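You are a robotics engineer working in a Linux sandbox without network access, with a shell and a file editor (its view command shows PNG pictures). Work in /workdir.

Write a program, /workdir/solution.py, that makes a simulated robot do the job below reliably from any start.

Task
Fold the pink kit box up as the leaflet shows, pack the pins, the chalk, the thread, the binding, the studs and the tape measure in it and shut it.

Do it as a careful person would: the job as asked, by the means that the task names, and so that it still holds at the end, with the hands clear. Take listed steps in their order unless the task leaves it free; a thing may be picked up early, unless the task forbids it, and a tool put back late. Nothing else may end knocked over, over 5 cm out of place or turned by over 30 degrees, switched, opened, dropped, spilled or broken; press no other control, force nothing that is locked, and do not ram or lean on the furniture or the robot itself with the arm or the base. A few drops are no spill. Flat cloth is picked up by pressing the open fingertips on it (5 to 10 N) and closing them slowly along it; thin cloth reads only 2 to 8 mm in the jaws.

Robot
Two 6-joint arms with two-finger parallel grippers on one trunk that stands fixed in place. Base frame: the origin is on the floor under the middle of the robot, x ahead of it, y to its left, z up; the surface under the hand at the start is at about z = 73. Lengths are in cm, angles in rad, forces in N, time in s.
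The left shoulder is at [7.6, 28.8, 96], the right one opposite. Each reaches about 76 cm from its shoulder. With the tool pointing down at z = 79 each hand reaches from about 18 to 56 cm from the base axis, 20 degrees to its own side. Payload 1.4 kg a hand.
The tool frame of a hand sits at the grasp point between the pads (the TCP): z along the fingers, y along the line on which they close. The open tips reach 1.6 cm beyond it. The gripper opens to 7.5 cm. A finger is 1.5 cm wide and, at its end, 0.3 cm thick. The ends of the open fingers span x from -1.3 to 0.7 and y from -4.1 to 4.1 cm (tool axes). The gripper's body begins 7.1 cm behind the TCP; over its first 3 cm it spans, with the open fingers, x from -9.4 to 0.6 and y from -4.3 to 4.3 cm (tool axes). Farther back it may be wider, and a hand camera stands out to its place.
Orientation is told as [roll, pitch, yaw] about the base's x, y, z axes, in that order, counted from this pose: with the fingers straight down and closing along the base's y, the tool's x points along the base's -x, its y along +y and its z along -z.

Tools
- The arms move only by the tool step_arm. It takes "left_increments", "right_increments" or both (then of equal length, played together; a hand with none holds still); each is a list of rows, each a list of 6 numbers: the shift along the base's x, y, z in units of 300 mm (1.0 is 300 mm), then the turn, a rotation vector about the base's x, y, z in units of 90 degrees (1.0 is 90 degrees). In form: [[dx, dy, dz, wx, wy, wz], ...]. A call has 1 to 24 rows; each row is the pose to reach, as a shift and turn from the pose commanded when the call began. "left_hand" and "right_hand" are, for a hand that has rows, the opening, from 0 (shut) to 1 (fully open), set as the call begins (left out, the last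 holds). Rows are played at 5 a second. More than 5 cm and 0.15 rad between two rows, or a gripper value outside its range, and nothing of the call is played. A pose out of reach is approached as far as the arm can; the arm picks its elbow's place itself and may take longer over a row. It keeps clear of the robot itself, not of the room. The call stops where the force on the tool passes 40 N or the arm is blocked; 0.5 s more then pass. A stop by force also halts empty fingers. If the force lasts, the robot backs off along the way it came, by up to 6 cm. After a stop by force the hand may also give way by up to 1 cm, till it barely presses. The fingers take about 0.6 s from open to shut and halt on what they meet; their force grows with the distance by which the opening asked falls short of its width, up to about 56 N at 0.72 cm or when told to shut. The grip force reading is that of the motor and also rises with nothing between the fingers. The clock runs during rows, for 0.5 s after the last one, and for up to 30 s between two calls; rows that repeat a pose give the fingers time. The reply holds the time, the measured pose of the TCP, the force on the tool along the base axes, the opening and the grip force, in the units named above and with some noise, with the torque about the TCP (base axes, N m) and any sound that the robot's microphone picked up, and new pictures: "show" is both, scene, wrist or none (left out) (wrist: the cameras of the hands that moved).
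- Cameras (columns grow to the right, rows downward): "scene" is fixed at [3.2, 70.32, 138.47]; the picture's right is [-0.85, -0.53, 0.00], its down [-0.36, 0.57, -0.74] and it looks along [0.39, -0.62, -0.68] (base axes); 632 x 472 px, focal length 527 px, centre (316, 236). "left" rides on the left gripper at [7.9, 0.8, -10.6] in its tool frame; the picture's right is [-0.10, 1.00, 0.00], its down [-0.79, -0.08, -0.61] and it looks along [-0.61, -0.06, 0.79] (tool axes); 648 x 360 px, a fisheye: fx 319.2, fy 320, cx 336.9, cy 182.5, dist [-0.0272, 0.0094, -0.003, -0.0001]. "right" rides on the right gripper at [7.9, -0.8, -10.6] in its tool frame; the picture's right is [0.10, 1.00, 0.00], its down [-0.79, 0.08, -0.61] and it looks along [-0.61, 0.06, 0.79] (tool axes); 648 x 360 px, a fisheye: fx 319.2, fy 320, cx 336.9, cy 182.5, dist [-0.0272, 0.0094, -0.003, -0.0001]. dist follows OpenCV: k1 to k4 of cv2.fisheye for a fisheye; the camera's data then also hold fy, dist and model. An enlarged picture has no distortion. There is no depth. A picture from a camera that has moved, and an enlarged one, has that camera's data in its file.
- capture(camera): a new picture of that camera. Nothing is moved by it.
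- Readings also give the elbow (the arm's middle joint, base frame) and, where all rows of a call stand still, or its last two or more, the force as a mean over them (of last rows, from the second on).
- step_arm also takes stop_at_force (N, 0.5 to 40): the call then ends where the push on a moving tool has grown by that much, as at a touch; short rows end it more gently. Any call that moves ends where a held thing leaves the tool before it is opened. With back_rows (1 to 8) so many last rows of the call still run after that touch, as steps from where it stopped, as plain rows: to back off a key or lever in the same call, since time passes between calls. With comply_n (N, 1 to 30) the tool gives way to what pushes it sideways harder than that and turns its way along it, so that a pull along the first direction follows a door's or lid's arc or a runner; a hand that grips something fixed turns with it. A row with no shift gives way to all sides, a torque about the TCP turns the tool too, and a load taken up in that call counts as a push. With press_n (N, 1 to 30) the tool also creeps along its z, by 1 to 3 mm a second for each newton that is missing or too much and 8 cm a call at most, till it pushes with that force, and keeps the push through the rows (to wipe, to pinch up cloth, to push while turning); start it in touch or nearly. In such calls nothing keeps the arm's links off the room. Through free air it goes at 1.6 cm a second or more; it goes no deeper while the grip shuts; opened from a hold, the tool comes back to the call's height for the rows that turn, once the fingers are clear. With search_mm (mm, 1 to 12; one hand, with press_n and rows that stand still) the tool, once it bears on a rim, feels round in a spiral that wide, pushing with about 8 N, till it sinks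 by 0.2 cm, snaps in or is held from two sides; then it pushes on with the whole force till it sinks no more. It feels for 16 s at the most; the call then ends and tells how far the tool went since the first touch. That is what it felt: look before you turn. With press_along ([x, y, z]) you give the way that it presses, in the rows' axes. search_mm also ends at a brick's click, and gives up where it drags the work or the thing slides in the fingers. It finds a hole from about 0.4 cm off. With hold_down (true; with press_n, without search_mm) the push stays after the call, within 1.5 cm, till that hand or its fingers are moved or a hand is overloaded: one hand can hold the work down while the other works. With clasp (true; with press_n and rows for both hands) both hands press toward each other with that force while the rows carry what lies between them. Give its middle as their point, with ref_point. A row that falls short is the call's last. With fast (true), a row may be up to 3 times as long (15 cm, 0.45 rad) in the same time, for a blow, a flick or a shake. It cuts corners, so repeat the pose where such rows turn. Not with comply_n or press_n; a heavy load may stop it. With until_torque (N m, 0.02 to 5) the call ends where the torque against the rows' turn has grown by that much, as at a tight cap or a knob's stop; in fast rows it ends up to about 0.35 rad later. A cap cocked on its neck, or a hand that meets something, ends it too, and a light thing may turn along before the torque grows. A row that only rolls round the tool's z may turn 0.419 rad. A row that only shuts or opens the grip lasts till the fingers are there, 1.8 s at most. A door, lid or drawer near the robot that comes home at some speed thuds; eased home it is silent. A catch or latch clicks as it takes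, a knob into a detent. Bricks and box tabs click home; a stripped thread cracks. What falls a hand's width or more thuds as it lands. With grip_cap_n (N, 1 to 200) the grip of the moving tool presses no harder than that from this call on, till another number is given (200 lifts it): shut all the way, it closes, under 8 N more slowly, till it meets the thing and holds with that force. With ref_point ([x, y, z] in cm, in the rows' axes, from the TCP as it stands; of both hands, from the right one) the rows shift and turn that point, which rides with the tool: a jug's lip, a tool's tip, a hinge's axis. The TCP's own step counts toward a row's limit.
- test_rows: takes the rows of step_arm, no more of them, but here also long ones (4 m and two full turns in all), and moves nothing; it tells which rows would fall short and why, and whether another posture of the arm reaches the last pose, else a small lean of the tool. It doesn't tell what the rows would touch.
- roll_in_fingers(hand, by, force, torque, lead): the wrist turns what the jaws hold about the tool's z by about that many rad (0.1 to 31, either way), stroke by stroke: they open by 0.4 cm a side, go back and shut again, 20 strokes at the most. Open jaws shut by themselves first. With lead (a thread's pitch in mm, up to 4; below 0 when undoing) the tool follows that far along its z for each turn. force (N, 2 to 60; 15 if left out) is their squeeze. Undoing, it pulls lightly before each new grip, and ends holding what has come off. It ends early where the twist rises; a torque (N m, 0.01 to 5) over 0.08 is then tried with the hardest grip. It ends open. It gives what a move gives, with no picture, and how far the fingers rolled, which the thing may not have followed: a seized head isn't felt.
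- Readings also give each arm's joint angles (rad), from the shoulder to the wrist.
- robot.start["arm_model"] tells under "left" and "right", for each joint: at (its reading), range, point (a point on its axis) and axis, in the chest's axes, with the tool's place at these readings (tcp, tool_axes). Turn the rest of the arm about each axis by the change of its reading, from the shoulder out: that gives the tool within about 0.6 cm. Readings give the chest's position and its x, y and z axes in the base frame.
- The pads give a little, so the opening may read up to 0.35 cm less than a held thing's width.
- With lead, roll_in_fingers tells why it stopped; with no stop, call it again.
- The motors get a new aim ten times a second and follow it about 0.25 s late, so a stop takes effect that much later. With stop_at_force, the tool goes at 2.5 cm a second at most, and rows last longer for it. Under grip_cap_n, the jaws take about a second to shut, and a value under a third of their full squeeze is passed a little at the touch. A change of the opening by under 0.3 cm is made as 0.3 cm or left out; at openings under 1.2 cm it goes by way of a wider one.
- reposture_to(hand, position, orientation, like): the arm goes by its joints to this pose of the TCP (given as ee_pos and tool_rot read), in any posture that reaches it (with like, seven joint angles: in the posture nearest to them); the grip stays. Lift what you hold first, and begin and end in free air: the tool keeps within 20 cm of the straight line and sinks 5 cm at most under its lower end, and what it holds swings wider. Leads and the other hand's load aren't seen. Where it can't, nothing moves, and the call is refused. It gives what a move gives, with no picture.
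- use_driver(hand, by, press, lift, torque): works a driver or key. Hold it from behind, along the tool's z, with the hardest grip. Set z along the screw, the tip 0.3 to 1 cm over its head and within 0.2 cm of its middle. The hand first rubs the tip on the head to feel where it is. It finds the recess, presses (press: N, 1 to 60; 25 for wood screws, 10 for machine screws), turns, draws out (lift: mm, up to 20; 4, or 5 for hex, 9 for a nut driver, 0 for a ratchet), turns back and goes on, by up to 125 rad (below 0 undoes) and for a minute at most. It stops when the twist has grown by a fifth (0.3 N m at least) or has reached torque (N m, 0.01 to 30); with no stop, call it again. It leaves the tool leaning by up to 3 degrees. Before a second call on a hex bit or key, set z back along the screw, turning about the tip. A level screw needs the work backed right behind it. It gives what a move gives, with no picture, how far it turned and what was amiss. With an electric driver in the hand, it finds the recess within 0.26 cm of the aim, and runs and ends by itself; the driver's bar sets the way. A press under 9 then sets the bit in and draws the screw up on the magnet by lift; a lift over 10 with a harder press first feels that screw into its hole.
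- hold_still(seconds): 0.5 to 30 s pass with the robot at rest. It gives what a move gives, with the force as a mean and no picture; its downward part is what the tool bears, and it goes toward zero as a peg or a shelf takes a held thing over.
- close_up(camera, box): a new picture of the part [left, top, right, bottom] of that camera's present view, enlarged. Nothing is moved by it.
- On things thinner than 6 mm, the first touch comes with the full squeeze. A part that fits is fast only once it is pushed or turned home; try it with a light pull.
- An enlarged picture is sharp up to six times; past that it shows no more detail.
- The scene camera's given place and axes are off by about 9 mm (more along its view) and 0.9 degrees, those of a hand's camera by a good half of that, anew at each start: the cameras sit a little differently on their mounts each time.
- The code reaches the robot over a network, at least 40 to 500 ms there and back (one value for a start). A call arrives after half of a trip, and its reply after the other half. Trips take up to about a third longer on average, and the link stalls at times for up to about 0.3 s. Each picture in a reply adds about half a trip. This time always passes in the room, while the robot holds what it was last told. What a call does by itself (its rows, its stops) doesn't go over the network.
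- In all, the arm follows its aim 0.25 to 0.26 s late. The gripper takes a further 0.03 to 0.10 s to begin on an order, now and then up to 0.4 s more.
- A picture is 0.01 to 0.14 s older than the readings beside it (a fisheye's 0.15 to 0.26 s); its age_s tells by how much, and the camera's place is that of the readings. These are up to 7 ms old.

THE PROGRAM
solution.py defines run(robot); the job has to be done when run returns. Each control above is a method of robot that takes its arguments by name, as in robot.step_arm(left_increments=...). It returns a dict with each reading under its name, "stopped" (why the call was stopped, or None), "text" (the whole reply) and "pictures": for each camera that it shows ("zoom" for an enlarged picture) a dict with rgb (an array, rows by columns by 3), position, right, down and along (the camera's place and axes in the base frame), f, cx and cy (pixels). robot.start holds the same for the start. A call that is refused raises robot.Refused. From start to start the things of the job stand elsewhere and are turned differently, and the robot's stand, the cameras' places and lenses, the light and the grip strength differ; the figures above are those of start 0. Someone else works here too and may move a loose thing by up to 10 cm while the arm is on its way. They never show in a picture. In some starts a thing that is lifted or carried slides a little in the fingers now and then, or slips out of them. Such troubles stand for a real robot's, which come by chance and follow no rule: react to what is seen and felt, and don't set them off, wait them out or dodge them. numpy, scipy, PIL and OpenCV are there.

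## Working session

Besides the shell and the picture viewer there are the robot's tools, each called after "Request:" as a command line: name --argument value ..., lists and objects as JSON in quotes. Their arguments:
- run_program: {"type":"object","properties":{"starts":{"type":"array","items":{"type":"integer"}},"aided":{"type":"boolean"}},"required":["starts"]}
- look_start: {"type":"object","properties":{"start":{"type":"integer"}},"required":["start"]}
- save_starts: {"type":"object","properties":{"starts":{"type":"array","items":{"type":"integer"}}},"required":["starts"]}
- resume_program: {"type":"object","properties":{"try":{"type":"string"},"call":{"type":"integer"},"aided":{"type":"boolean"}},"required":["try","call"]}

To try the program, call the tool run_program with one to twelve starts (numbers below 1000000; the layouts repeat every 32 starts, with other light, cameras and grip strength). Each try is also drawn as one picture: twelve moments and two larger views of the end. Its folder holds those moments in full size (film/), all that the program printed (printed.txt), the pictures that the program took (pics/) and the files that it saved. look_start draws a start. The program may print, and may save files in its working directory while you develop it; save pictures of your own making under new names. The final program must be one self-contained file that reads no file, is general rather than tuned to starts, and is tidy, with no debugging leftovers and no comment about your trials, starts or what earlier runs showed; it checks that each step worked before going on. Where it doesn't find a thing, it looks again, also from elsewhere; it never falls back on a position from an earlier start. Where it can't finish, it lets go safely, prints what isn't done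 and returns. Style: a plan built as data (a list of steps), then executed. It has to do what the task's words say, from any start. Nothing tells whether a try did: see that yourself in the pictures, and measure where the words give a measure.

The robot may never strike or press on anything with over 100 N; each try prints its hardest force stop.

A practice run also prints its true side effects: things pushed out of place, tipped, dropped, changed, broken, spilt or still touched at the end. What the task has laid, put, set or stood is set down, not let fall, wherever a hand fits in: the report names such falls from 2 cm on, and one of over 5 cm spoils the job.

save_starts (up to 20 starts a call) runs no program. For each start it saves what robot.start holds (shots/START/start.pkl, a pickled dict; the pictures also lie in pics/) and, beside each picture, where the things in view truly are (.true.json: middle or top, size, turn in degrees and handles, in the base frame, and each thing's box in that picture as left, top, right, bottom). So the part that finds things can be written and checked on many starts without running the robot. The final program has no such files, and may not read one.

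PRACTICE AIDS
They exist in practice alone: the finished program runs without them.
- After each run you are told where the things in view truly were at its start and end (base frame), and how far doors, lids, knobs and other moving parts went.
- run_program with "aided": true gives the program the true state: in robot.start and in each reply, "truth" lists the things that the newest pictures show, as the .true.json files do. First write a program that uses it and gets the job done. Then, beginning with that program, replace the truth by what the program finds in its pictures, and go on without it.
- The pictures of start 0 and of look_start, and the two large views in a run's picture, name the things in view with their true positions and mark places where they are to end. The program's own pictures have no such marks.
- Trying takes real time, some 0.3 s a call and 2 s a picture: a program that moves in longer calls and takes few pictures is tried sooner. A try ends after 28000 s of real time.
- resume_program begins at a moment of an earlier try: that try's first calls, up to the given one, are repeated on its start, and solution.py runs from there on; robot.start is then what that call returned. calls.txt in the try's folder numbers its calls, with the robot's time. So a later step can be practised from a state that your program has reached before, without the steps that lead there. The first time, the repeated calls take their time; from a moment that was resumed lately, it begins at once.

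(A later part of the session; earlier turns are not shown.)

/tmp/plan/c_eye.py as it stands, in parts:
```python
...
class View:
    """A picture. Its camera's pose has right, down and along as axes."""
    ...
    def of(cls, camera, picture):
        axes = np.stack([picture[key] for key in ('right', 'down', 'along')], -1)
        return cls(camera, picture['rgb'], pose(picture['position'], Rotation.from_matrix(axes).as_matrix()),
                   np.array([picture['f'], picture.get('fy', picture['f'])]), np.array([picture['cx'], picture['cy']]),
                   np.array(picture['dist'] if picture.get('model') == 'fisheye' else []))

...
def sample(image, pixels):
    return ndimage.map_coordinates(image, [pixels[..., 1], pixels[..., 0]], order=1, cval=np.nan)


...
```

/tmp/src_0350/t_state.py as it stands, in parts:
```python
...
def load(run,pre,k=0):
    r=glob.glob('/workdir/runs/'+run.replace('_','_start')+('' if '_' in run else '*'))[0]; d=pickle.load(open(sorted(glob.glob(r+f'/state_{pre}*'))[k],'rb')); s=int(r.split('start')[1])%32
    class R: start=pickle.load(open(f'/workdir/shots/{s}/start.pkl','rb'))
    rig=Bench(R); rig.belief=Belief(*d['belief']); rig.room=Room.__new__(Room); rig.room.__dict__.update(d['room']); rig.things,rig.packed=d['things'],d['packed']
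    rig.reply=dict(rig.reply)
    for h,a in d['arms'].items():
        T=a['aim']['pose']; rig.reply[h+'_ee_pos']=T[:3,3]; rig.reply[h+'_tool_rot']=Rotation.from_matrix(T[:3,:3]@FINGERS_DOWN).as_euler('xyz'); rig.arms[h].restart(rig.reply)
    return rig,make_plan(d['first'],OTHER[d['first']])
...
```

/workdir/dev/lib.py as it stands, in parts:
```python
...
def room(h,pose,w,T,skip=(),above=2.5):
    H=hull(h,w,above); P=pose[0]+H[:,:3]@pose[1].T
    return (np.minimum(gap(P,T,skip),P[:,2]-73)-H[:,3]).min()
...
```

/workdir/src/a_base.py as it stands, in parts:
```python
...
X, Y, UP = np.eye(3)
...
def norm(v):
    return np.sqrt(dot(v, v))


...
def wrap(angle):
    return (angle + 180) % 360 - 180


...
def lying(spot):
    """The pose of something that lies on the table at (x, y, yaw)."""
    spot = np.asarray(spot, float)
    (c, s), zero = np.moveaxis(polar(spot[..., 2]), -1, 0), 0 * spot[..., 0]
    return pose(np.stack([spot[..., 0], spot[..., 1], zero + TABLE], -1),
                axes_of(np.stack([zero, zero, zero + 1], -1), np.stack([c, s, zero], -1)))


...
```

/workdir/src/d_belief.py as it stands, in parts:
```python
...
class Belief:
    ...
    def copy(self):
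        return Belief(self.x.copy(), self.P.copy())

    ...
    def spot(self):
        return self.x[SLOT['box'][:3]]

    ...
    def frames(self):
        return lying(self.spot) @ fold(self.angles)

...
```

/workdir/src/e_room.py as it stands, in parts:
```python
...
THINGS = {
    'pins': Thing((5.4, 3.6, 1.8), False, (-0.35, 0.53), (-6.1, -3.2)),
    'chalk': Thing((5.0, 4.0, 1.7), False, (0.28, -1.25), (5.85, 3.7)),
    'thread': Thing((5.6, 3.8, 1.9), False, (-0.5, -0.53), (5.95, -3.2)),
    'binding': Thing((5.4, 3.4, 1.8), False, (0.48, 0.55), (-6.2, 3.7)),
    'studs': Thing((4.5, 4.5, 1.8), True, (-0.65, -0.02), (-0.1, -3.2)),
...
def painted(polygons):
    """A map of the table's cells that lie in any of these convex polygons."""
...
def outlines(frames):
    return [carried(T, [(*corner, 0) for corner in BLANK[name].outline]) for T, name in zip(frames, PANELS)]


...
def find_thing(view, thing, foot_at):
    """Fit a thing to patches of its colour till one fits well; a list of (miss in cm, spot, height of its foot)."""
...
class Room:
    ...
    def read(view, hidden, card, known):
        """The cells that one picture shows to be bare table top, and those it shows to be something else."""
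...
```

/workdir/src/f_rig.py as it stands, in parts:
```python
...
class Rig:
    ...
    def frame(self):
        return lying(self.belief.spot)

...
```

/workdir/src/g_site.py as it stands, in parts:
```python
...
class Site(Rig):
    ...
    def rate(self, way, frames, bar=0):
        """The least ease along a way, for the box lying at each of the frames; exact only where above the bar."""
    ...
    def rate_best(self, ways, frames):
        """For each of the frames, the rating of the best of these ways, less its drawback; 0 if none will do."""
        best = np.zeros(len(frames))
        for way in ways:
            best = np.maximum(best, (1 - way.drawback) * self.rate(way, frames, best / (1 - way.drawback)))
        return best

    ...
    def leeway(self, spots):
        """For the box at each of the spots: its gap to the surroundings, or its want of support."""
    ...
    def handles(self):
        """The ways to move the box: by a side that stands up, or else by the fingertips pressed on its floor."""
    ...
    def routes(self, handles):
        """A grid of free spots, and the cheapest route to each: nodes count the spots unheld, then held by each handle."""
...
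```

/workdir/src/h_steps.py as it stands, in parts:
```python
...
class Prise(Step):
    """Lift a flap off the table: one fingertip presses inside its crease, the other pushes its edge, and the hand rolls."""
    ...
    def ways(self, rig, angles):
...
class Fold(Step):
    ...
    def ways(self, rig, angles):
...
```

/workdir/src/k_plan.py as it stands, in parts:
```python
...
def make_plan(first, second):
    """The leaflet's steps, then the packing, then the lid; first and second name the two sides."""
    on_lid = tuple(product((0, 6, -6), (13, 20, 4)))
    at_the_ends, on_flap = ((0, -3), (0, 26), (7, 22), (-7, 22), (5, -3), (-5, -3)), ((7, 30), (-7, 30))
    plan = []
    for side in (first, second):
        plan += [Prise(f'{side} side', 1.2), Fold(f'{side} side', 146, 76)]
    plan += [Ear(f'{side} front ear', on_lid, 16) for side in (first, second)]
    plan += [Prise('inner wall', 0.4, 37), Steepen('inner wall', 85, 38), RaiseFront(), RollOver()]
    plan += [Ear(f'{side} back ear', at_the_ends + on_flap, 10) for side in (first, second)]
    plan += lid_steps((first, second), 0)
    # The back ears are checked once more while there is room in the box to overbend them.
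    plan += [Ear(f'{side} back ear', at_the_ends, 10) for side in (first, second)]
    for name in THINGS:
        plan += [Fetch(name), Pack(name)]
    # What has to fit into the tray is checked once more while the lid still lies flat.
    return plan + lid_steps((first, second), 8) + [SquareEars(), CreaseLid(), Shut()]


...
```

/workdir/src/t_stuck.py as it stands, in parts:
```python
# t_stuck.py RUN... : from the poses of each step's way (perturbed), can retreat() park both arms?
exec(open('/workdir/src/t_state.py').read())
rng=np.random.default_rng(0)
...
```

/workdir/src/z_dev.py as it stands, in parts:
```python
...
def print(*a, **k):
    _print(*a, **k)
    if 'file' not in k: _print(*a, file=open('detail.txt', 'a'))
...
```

View /tmp/a.png

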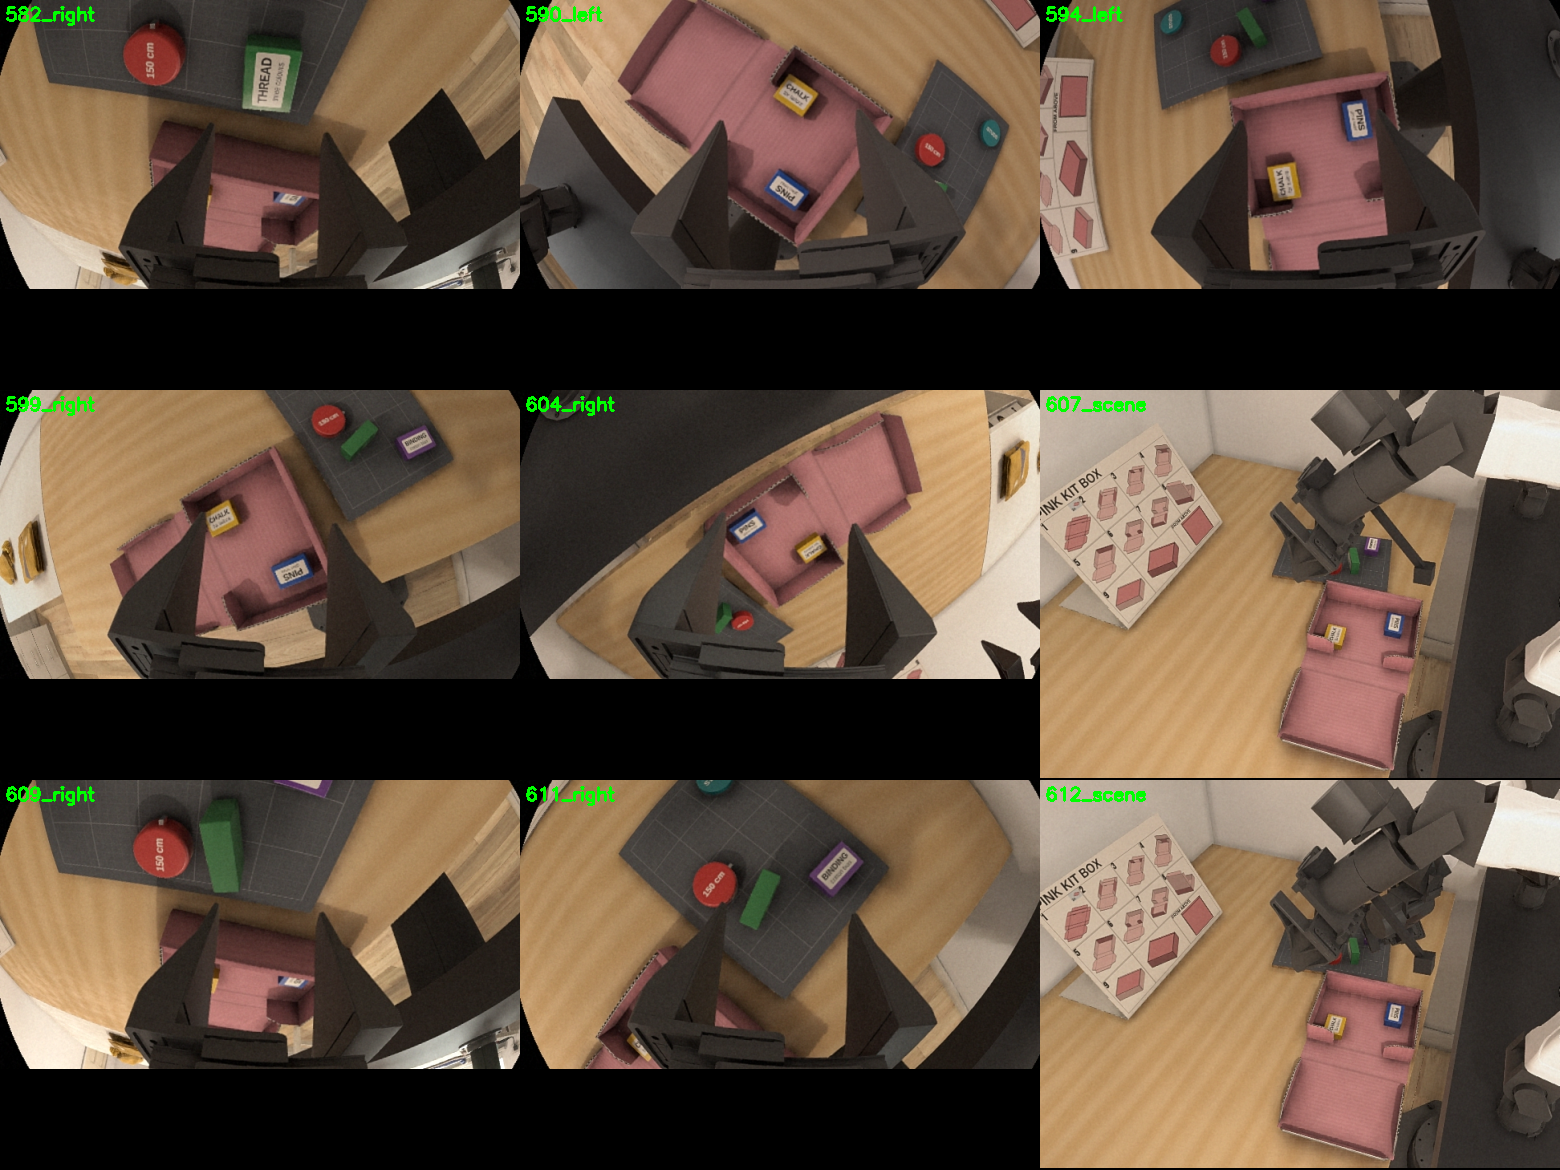

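```bash
cd /workdir/src && cat > /tmp/t_232.py <<'E'
exec(open('/workdir/src/t_state.py').read())
for pre in ('00','99'):
    rig,plan=load('135_232',pre)
    print(pre,rig.belief.spot,'leeway',rig.leeway(np.repeat(rig.belief.spot[None],40,0))[0])
    h=rig.handles(); print([round(float(rig.rate(w,rig.frame[None])[0]),2) for w in h])
    spots,cost,came=rig.routes(h); ok=np.isfinite(cost); print(len(spots),ok.sum(),spots[ok].min(0),spots[ok].max(0))
    for side in ('left','right'):
        st=Prise(f'{side} side',1.2); r=rig.rate_best(st.ways(rig,rig.belief.angles),lying(spots[ok])); k=np.argsort(-r)[:3]; print(side,(r>0).sum(),r[k],spots[ok][k],cost[ok][k])
        same=abs(wrap(spots[:,2]-rig.belief.spot[2]))<1; r=rig.rate_best(st.ways(rig,rig.belief.angles),lying(spots[same])); k=np.argsort(-r)[:3]; print(' any free',(r>0).sum(),r[k],spots[same][k])
    img=np.dstack([rig.room.to_edge>0,rig.room.to_tall<0,rig.room.to_board<0]).astype(np.uint8)*120; img[painted(outlines(rig.belief.frames()))]+=100
    cv2.imwrite(f'/tmp/m{pre}.png',cv2.resize(img[::-1,::-1],None,fx=2,fy=2,interpolation=0))
cv2.imwrite('/tmp/m.png',np.hstack([cv2.imread('/tmp/m00.png'),cv2.imread('/tmp/m99.png')]))
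E
python3 /tmp/t_232.py
```

```text
00 [36.72 25.64 16.88] leeway 13.40609860439023
[2.0, 2.0, 0.38, -4.37, 2.0, 2.0, 2.0, -7.59]
15418 232 [24.72  5.64 16.88] [52.72 41.64 16.88]
left 83 [1.11 1.1  1.07] [[36.72 11.64 16.88]
 [36.72  9.64 16.88]
 [36.72 13.64 16.88]] [135. 137. 133.]
 any free 83 [1.11 1.1  1.07] [[36.72 11.64 16.88]
 [36.72  9.64 16.88]
 [36.72 13.64 16.88]]
right 12 [0.7  0.58 0.57] [[26.72 17.64 16.88]
 [28.72 11.64 16.88]
 [24.72 23.64 16.88]] [205.7  168.44 240.19]
 any free 16 [0.85 0.7  0.58] [[22.72 25.64 16.88]
 [26.72 17.64 16.88]
 [28.72 11.64 16.88]]
99 [31.45 20.58 10.13] leeway 5.569890474574356
[2.0, 2.0, -0.55, -3.13, 2.0, 2.0, 2.0, -6.6]
15243 246 [19.45  6.58 10.13] [53.45 42.58 10.13]
left 73 [0.98 0.93 0.88] [[43.45 22.58 10.13]
 [41.45 20.58 10.13]
 [43.45 20.58 10.13]] [133.8 131.  133. ]
 any free 73 [0.98 0.93 0.88] [[43.45 22.58 10.13]
 [41.45 20.58 10.13]
 [43.45 20.58 10.13]]
right 0 [0. 0. 0.] [[19.45 42.58 10.13]
 [21.45 42.58 10.13]
 [23.45 34.58 10.13]] [388.51 333.34 262.98]
 any free 0 [0. 0. 0.] [[19.45 42.58 10.13]
 [21.45 34.58 10.13]
 [21.45 36.58 10.13]]
```

```bash
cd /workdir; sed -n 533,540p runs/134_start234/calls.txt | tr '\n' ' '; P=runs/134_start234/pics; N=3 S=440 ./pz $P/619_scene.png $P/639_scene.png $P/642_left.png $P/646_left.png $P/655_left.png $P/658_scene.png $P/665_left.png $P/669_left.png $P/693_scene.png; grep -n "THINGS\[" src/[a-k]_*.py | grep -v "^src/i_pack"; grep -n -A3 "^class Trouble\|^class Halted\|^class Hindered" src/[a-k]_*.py
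```

```text
533 1400.7 s capture 534 1406.6 s step_arm 535 1406.7 s capture 536 1408.2 s step_arm 537 1410.1 s step_arm 538 1411.3 s step_arm 539 1413.3 s step_arm 540 1418.2 s step_arm src/j_lid.py:84:            press = before(-section.facing, THINGS['studs'].slot[0]).tip((-THINGS['studs'].slot[1], 2.1), 28, force=(0, -10))
src/k_plan.py:20:        fits = [fit for view in views for fit in find_thing(view, THINGS[name], self.foot_at)
src/k_plan.py:26:        self.things[name] = np.array([*spot[:2], yaw if THINGS[name].round else yaw + wrap(2 * (spot[2] - yaw)) / 2]), foot
src/a_base.py:28:class Trouble(Exception):
src/a_base.py-29-    """A step went wrong and has to be looked at again."""
src/a_base.py-30-
src/a_base.py-31-
src/a_base.py:32:class Halted(Trouble):
src/a_base.py-33-    """An arm met too much resistance."""
src/a_base.py-34-
src/a_base.py-35-
src/a_base.py:36:class Hindered(Trouble):
src/a_base.py-37-    """An arm cannot go the way that was planned for it."""
src/a_base.py-38-
src/a_base.py-39-
```

View /tmp/a.png

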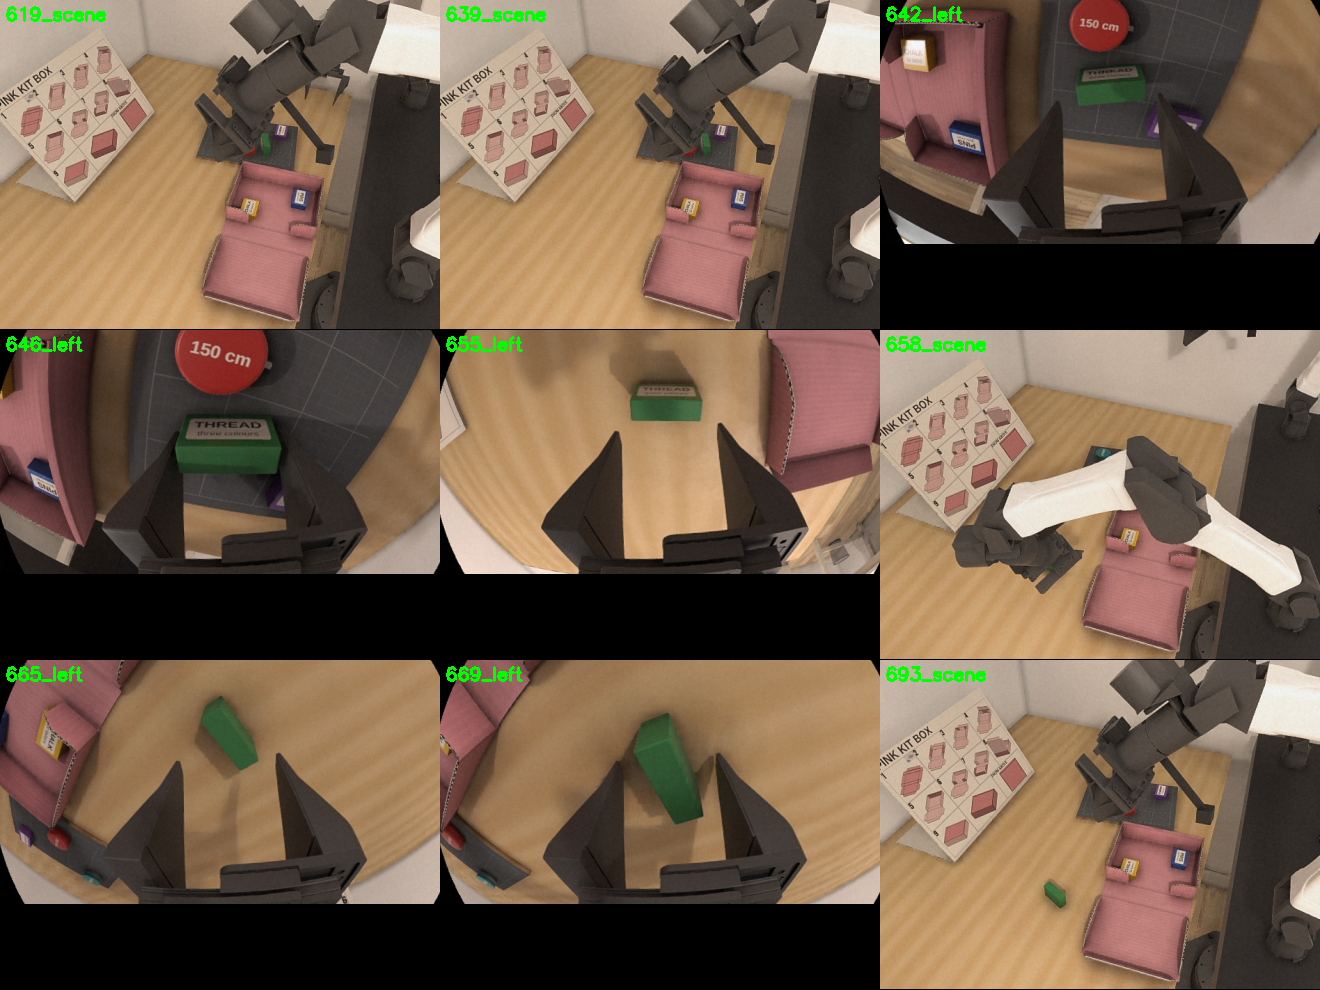

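```bash
cd /workdir/src && sed -n '/^class View/,/^def /p' c_eye.py | head -40; cat > /tmp/t_edge.py <<'E'
exec(open('/workdir/src/t_state.py').read())
import json,random
from multiprocessing import Pool
def job(a):
    f,name=a; j=json.load(open(f[:-3]+'json')); j['rgb']=cv2.imread(f)[...,::-1].copy()
    cam=f.split('_')[-1][:-4]; v=View.of(cam,j); t=THINGS[name]; e=replace(t,size=(t.size[0],t.size[2],t.size[1]))
    r=[find_thing(v,s,lambda p:0.5) for s in (t,e)]
    return f,name,*[(x[0][0] if x else 9) for x in r],*[(x[0][1] if x else 0*UP) for x in r]
E=[(f,'thread') for f in sorted(glob.glob('/workdir/runs/134_start234/pics/*.png')) if 594<=int(f.split('/')[-1].split('_')[0])<=720]
random.seed(1); F=[f for f in glob.glob('/workdir/runs/13[34]_start*/pics/*.png') if 'start234' not in f and int(f.split('/')[-1].split('_')[0])>430]
F=[(f,n) for f in random.sample(F,220) for n in ('pins','chalk','thread','binding')]
with Pool(8) as p: A=p.map(job,E); B=p.map(job,F)
print('on edge:',' '.join(f"{a[0].split('/')[-1][:5]}:{a[2]:.2f}/{a[3]:.2f}" for a in A if min(a[2:4])<9))
B=[b for b in B if min(b[2:4])<9]; m=np.array([b[2:4] for b in B]); print(len(B),'flat ok',(m[:,0]<.3).sum())
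for k,c in ((1.5,.05),(2,.05),(2,.1)):
    w=[b for b in B if k*b[3]+c<min(b[2],.3)]; print(k,c,len(w),[(b[0].split('/')[-3][-3:]+'/'+b[0].split('/')[-1][:5],b[1],round(b[2],2),round(b[3],2),round(norm((b[4]-b[5])[:2]),1)) for b in w][:12])
E
nproc; timeout 200 python3 /tmp/t_edge.py
```

```text
class View:
    """A picture. Its camera's pose has right, down and along as axes."""
    camera: str
    rgb: np.ndarray
    at: np.ndarray
    focal: np.ndarray
    centre: np.ndarray
    fisheye: np.ndarray

    @classmethod
    def of(cls, camera, picture):
        axes = np.stack([picture[key] for key in ('right', 'down', 'along')], -1)
        return cls(camera, picture['rgb'], pose(picture['position'], Rotation.from_matrix(axes).as_matrix()),
                   np.array([picture['f'], picture.get('fy', picture['f'])]), np.array([picture['cx'], picture['cy']]),
                   np.array(picture['dist'] if picture.get('model') == 'fisheye' else []))

    @property
    def origin(self):
        return self.at[:3, 3]

    def project(self, points):
        local = (points - self.origin) @ self.at[:3, :3]
        if len(self.fisheye):
            radius = norm(local[..., :2]) + 1e-9
            angle = np.arctan2(radius, local[..., 2])
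            scale = np.where(angle < 1.02, angle * np.polyval([*self.fisheye[::-1], 1], angle ** 2), 10) / radius
        else:
            scale = 1 / np.maximum(local[..., 2], 1e-3)
        return self.centre + self.focal * local[..., :2] * scale[..., None]

    def shows(self, pixels):
        return ((pixels > 3) & (pixels < np.array(self.rgb.shape[1::-1]) - 4)).all(-1)

    def slopes(self, points, normals):
        """How fast the points' pixels move along the normals when the points move."""
        moved = self.project(points[:, None] + 0.01 * np.eye(3)) - self.project(points)[:, None]
        return dot(moved, normals[:, None]) / 0.01

    def normals(self, points, along, toward):
        """The pixels of points on edges, and the edges' normals in the picture, on the side of toward."""
2
on edge: 594_l:0.40/0.03 599_r:0.38/0.04 604_r:0.35/0.10 607_s:0.36/0.04 609_r:0.34/0.03 611_r:0.42/0.03 612_s:0.36/0.04 615_r:0.37/0.04 616_s:0.37/0.04 618_r:0.17/0.08 619_s:0.36/0.04 624_l:1.87/1.57 628_l:0.40/0.04 633_r:0.35/0.03 636_r:0.59/0.39 639_s:0.36/0.04 642_l:0.12/0.03 646_l:0.29/0.11 655_l:0.43/0.19 657_l:0.42/0.04 658_s:2.18/1.95 662_s:0.28/0.10 665_l:0.33/0.08 669_l:0.33/0.10 686_r:0.58/0.41 689_r:0.47/0.23 693_s:0.33/0.09 695_l:0.40/0.07 697_l:0.42/0.04 698_s:2.04/1.83 702_s:0.32/0.08 705_s:0.33/0.08 709_s:0.34/0.09 712_r:0.34/0.37 713_s:0.33/0.09 716_l:0.36/0.08 718_l:0.52/0.09 719_s:2.05/1.86
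379 flat ok 306
1.5 0.05 3 [('580/728_r', 'pins', np.float64(0.22), np.float64(0.1), np.float64(0.4)), ('548/714_s', 'chalk', np.float64(0.62), np.float64(0.16), np.float64(2.7)), ('580/829_l', 'binding', np.float64(0.28), np.float64(0.08), np.float64(0.6))]
2 0.05 1 [('580/829_l', 'binding', np.float64(0.28), np.float64(0.08), np.float64(0.6))]
2 0.1 1 [('580/829_l', 'binding', np.float64(0.28), np.float64(0.08), np.float64(0.6))]
```

```bash
cd /workdir; ls; ls src bak | head -100; wc -l src/*.py solution.py
```

```text
bak
det
dev
fin
geo.py
lk
ortho.py
pc
pics
pt
pv
pz
runs
shots
solution.py
src
start0
bak:
076
084
088
089
090
091
092
093
094
095
096
097
098
099
100
final_112.py
final_123.py
final_133.py

src:
a_base.py
b_box.py
build.sh
c_eye.py
d_belief.py
dev.sh
e_room.py
f_rig.py
g_site.py
h_steps.py
i_pack.py
j_lid.py
k_plan.py
probe.py
sub.py
t_cal.py
t_cal2.py
t_col.py
t_fing.py
t_itc.py
t_kin.py
t_look.py
t_make.py
t_pics.py
t_plan.py
t_room.py
t_state.py
t_stuck.py
t_sync.py
z_dev.py
   257 src/a_base.py
   135 src/b_box.py
   124 src/c_eye.py
   257 src/d_belief.py
   175 src/e_room.py
   305 src/f_rig.py
   405 src/g_site.py
   336 src/h_steps.py
   250 src/i_pack.py
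   223 src/j_lid.py
   239 src/k_plan.py
    13 src/probe.py
     2 src/sub.py
    18 src/t_cal.py
    44 src/t_cal2.py
    12 src/t_col.py
    40 src/t_fing.py
    16 src/t_itc.py
    11 src/t_kin.py
    26 src/t_look.py
    10 src/t_make.py
    14 src/t_pics.py
    30 src/t_plan.py
    20 src/t_room.py
    19 src/t_state.py
    29 src/t_stuck.py
    13 src/t_sync.py
   141 src/z_dev.py
  2706 solution.py
  5870 total
```

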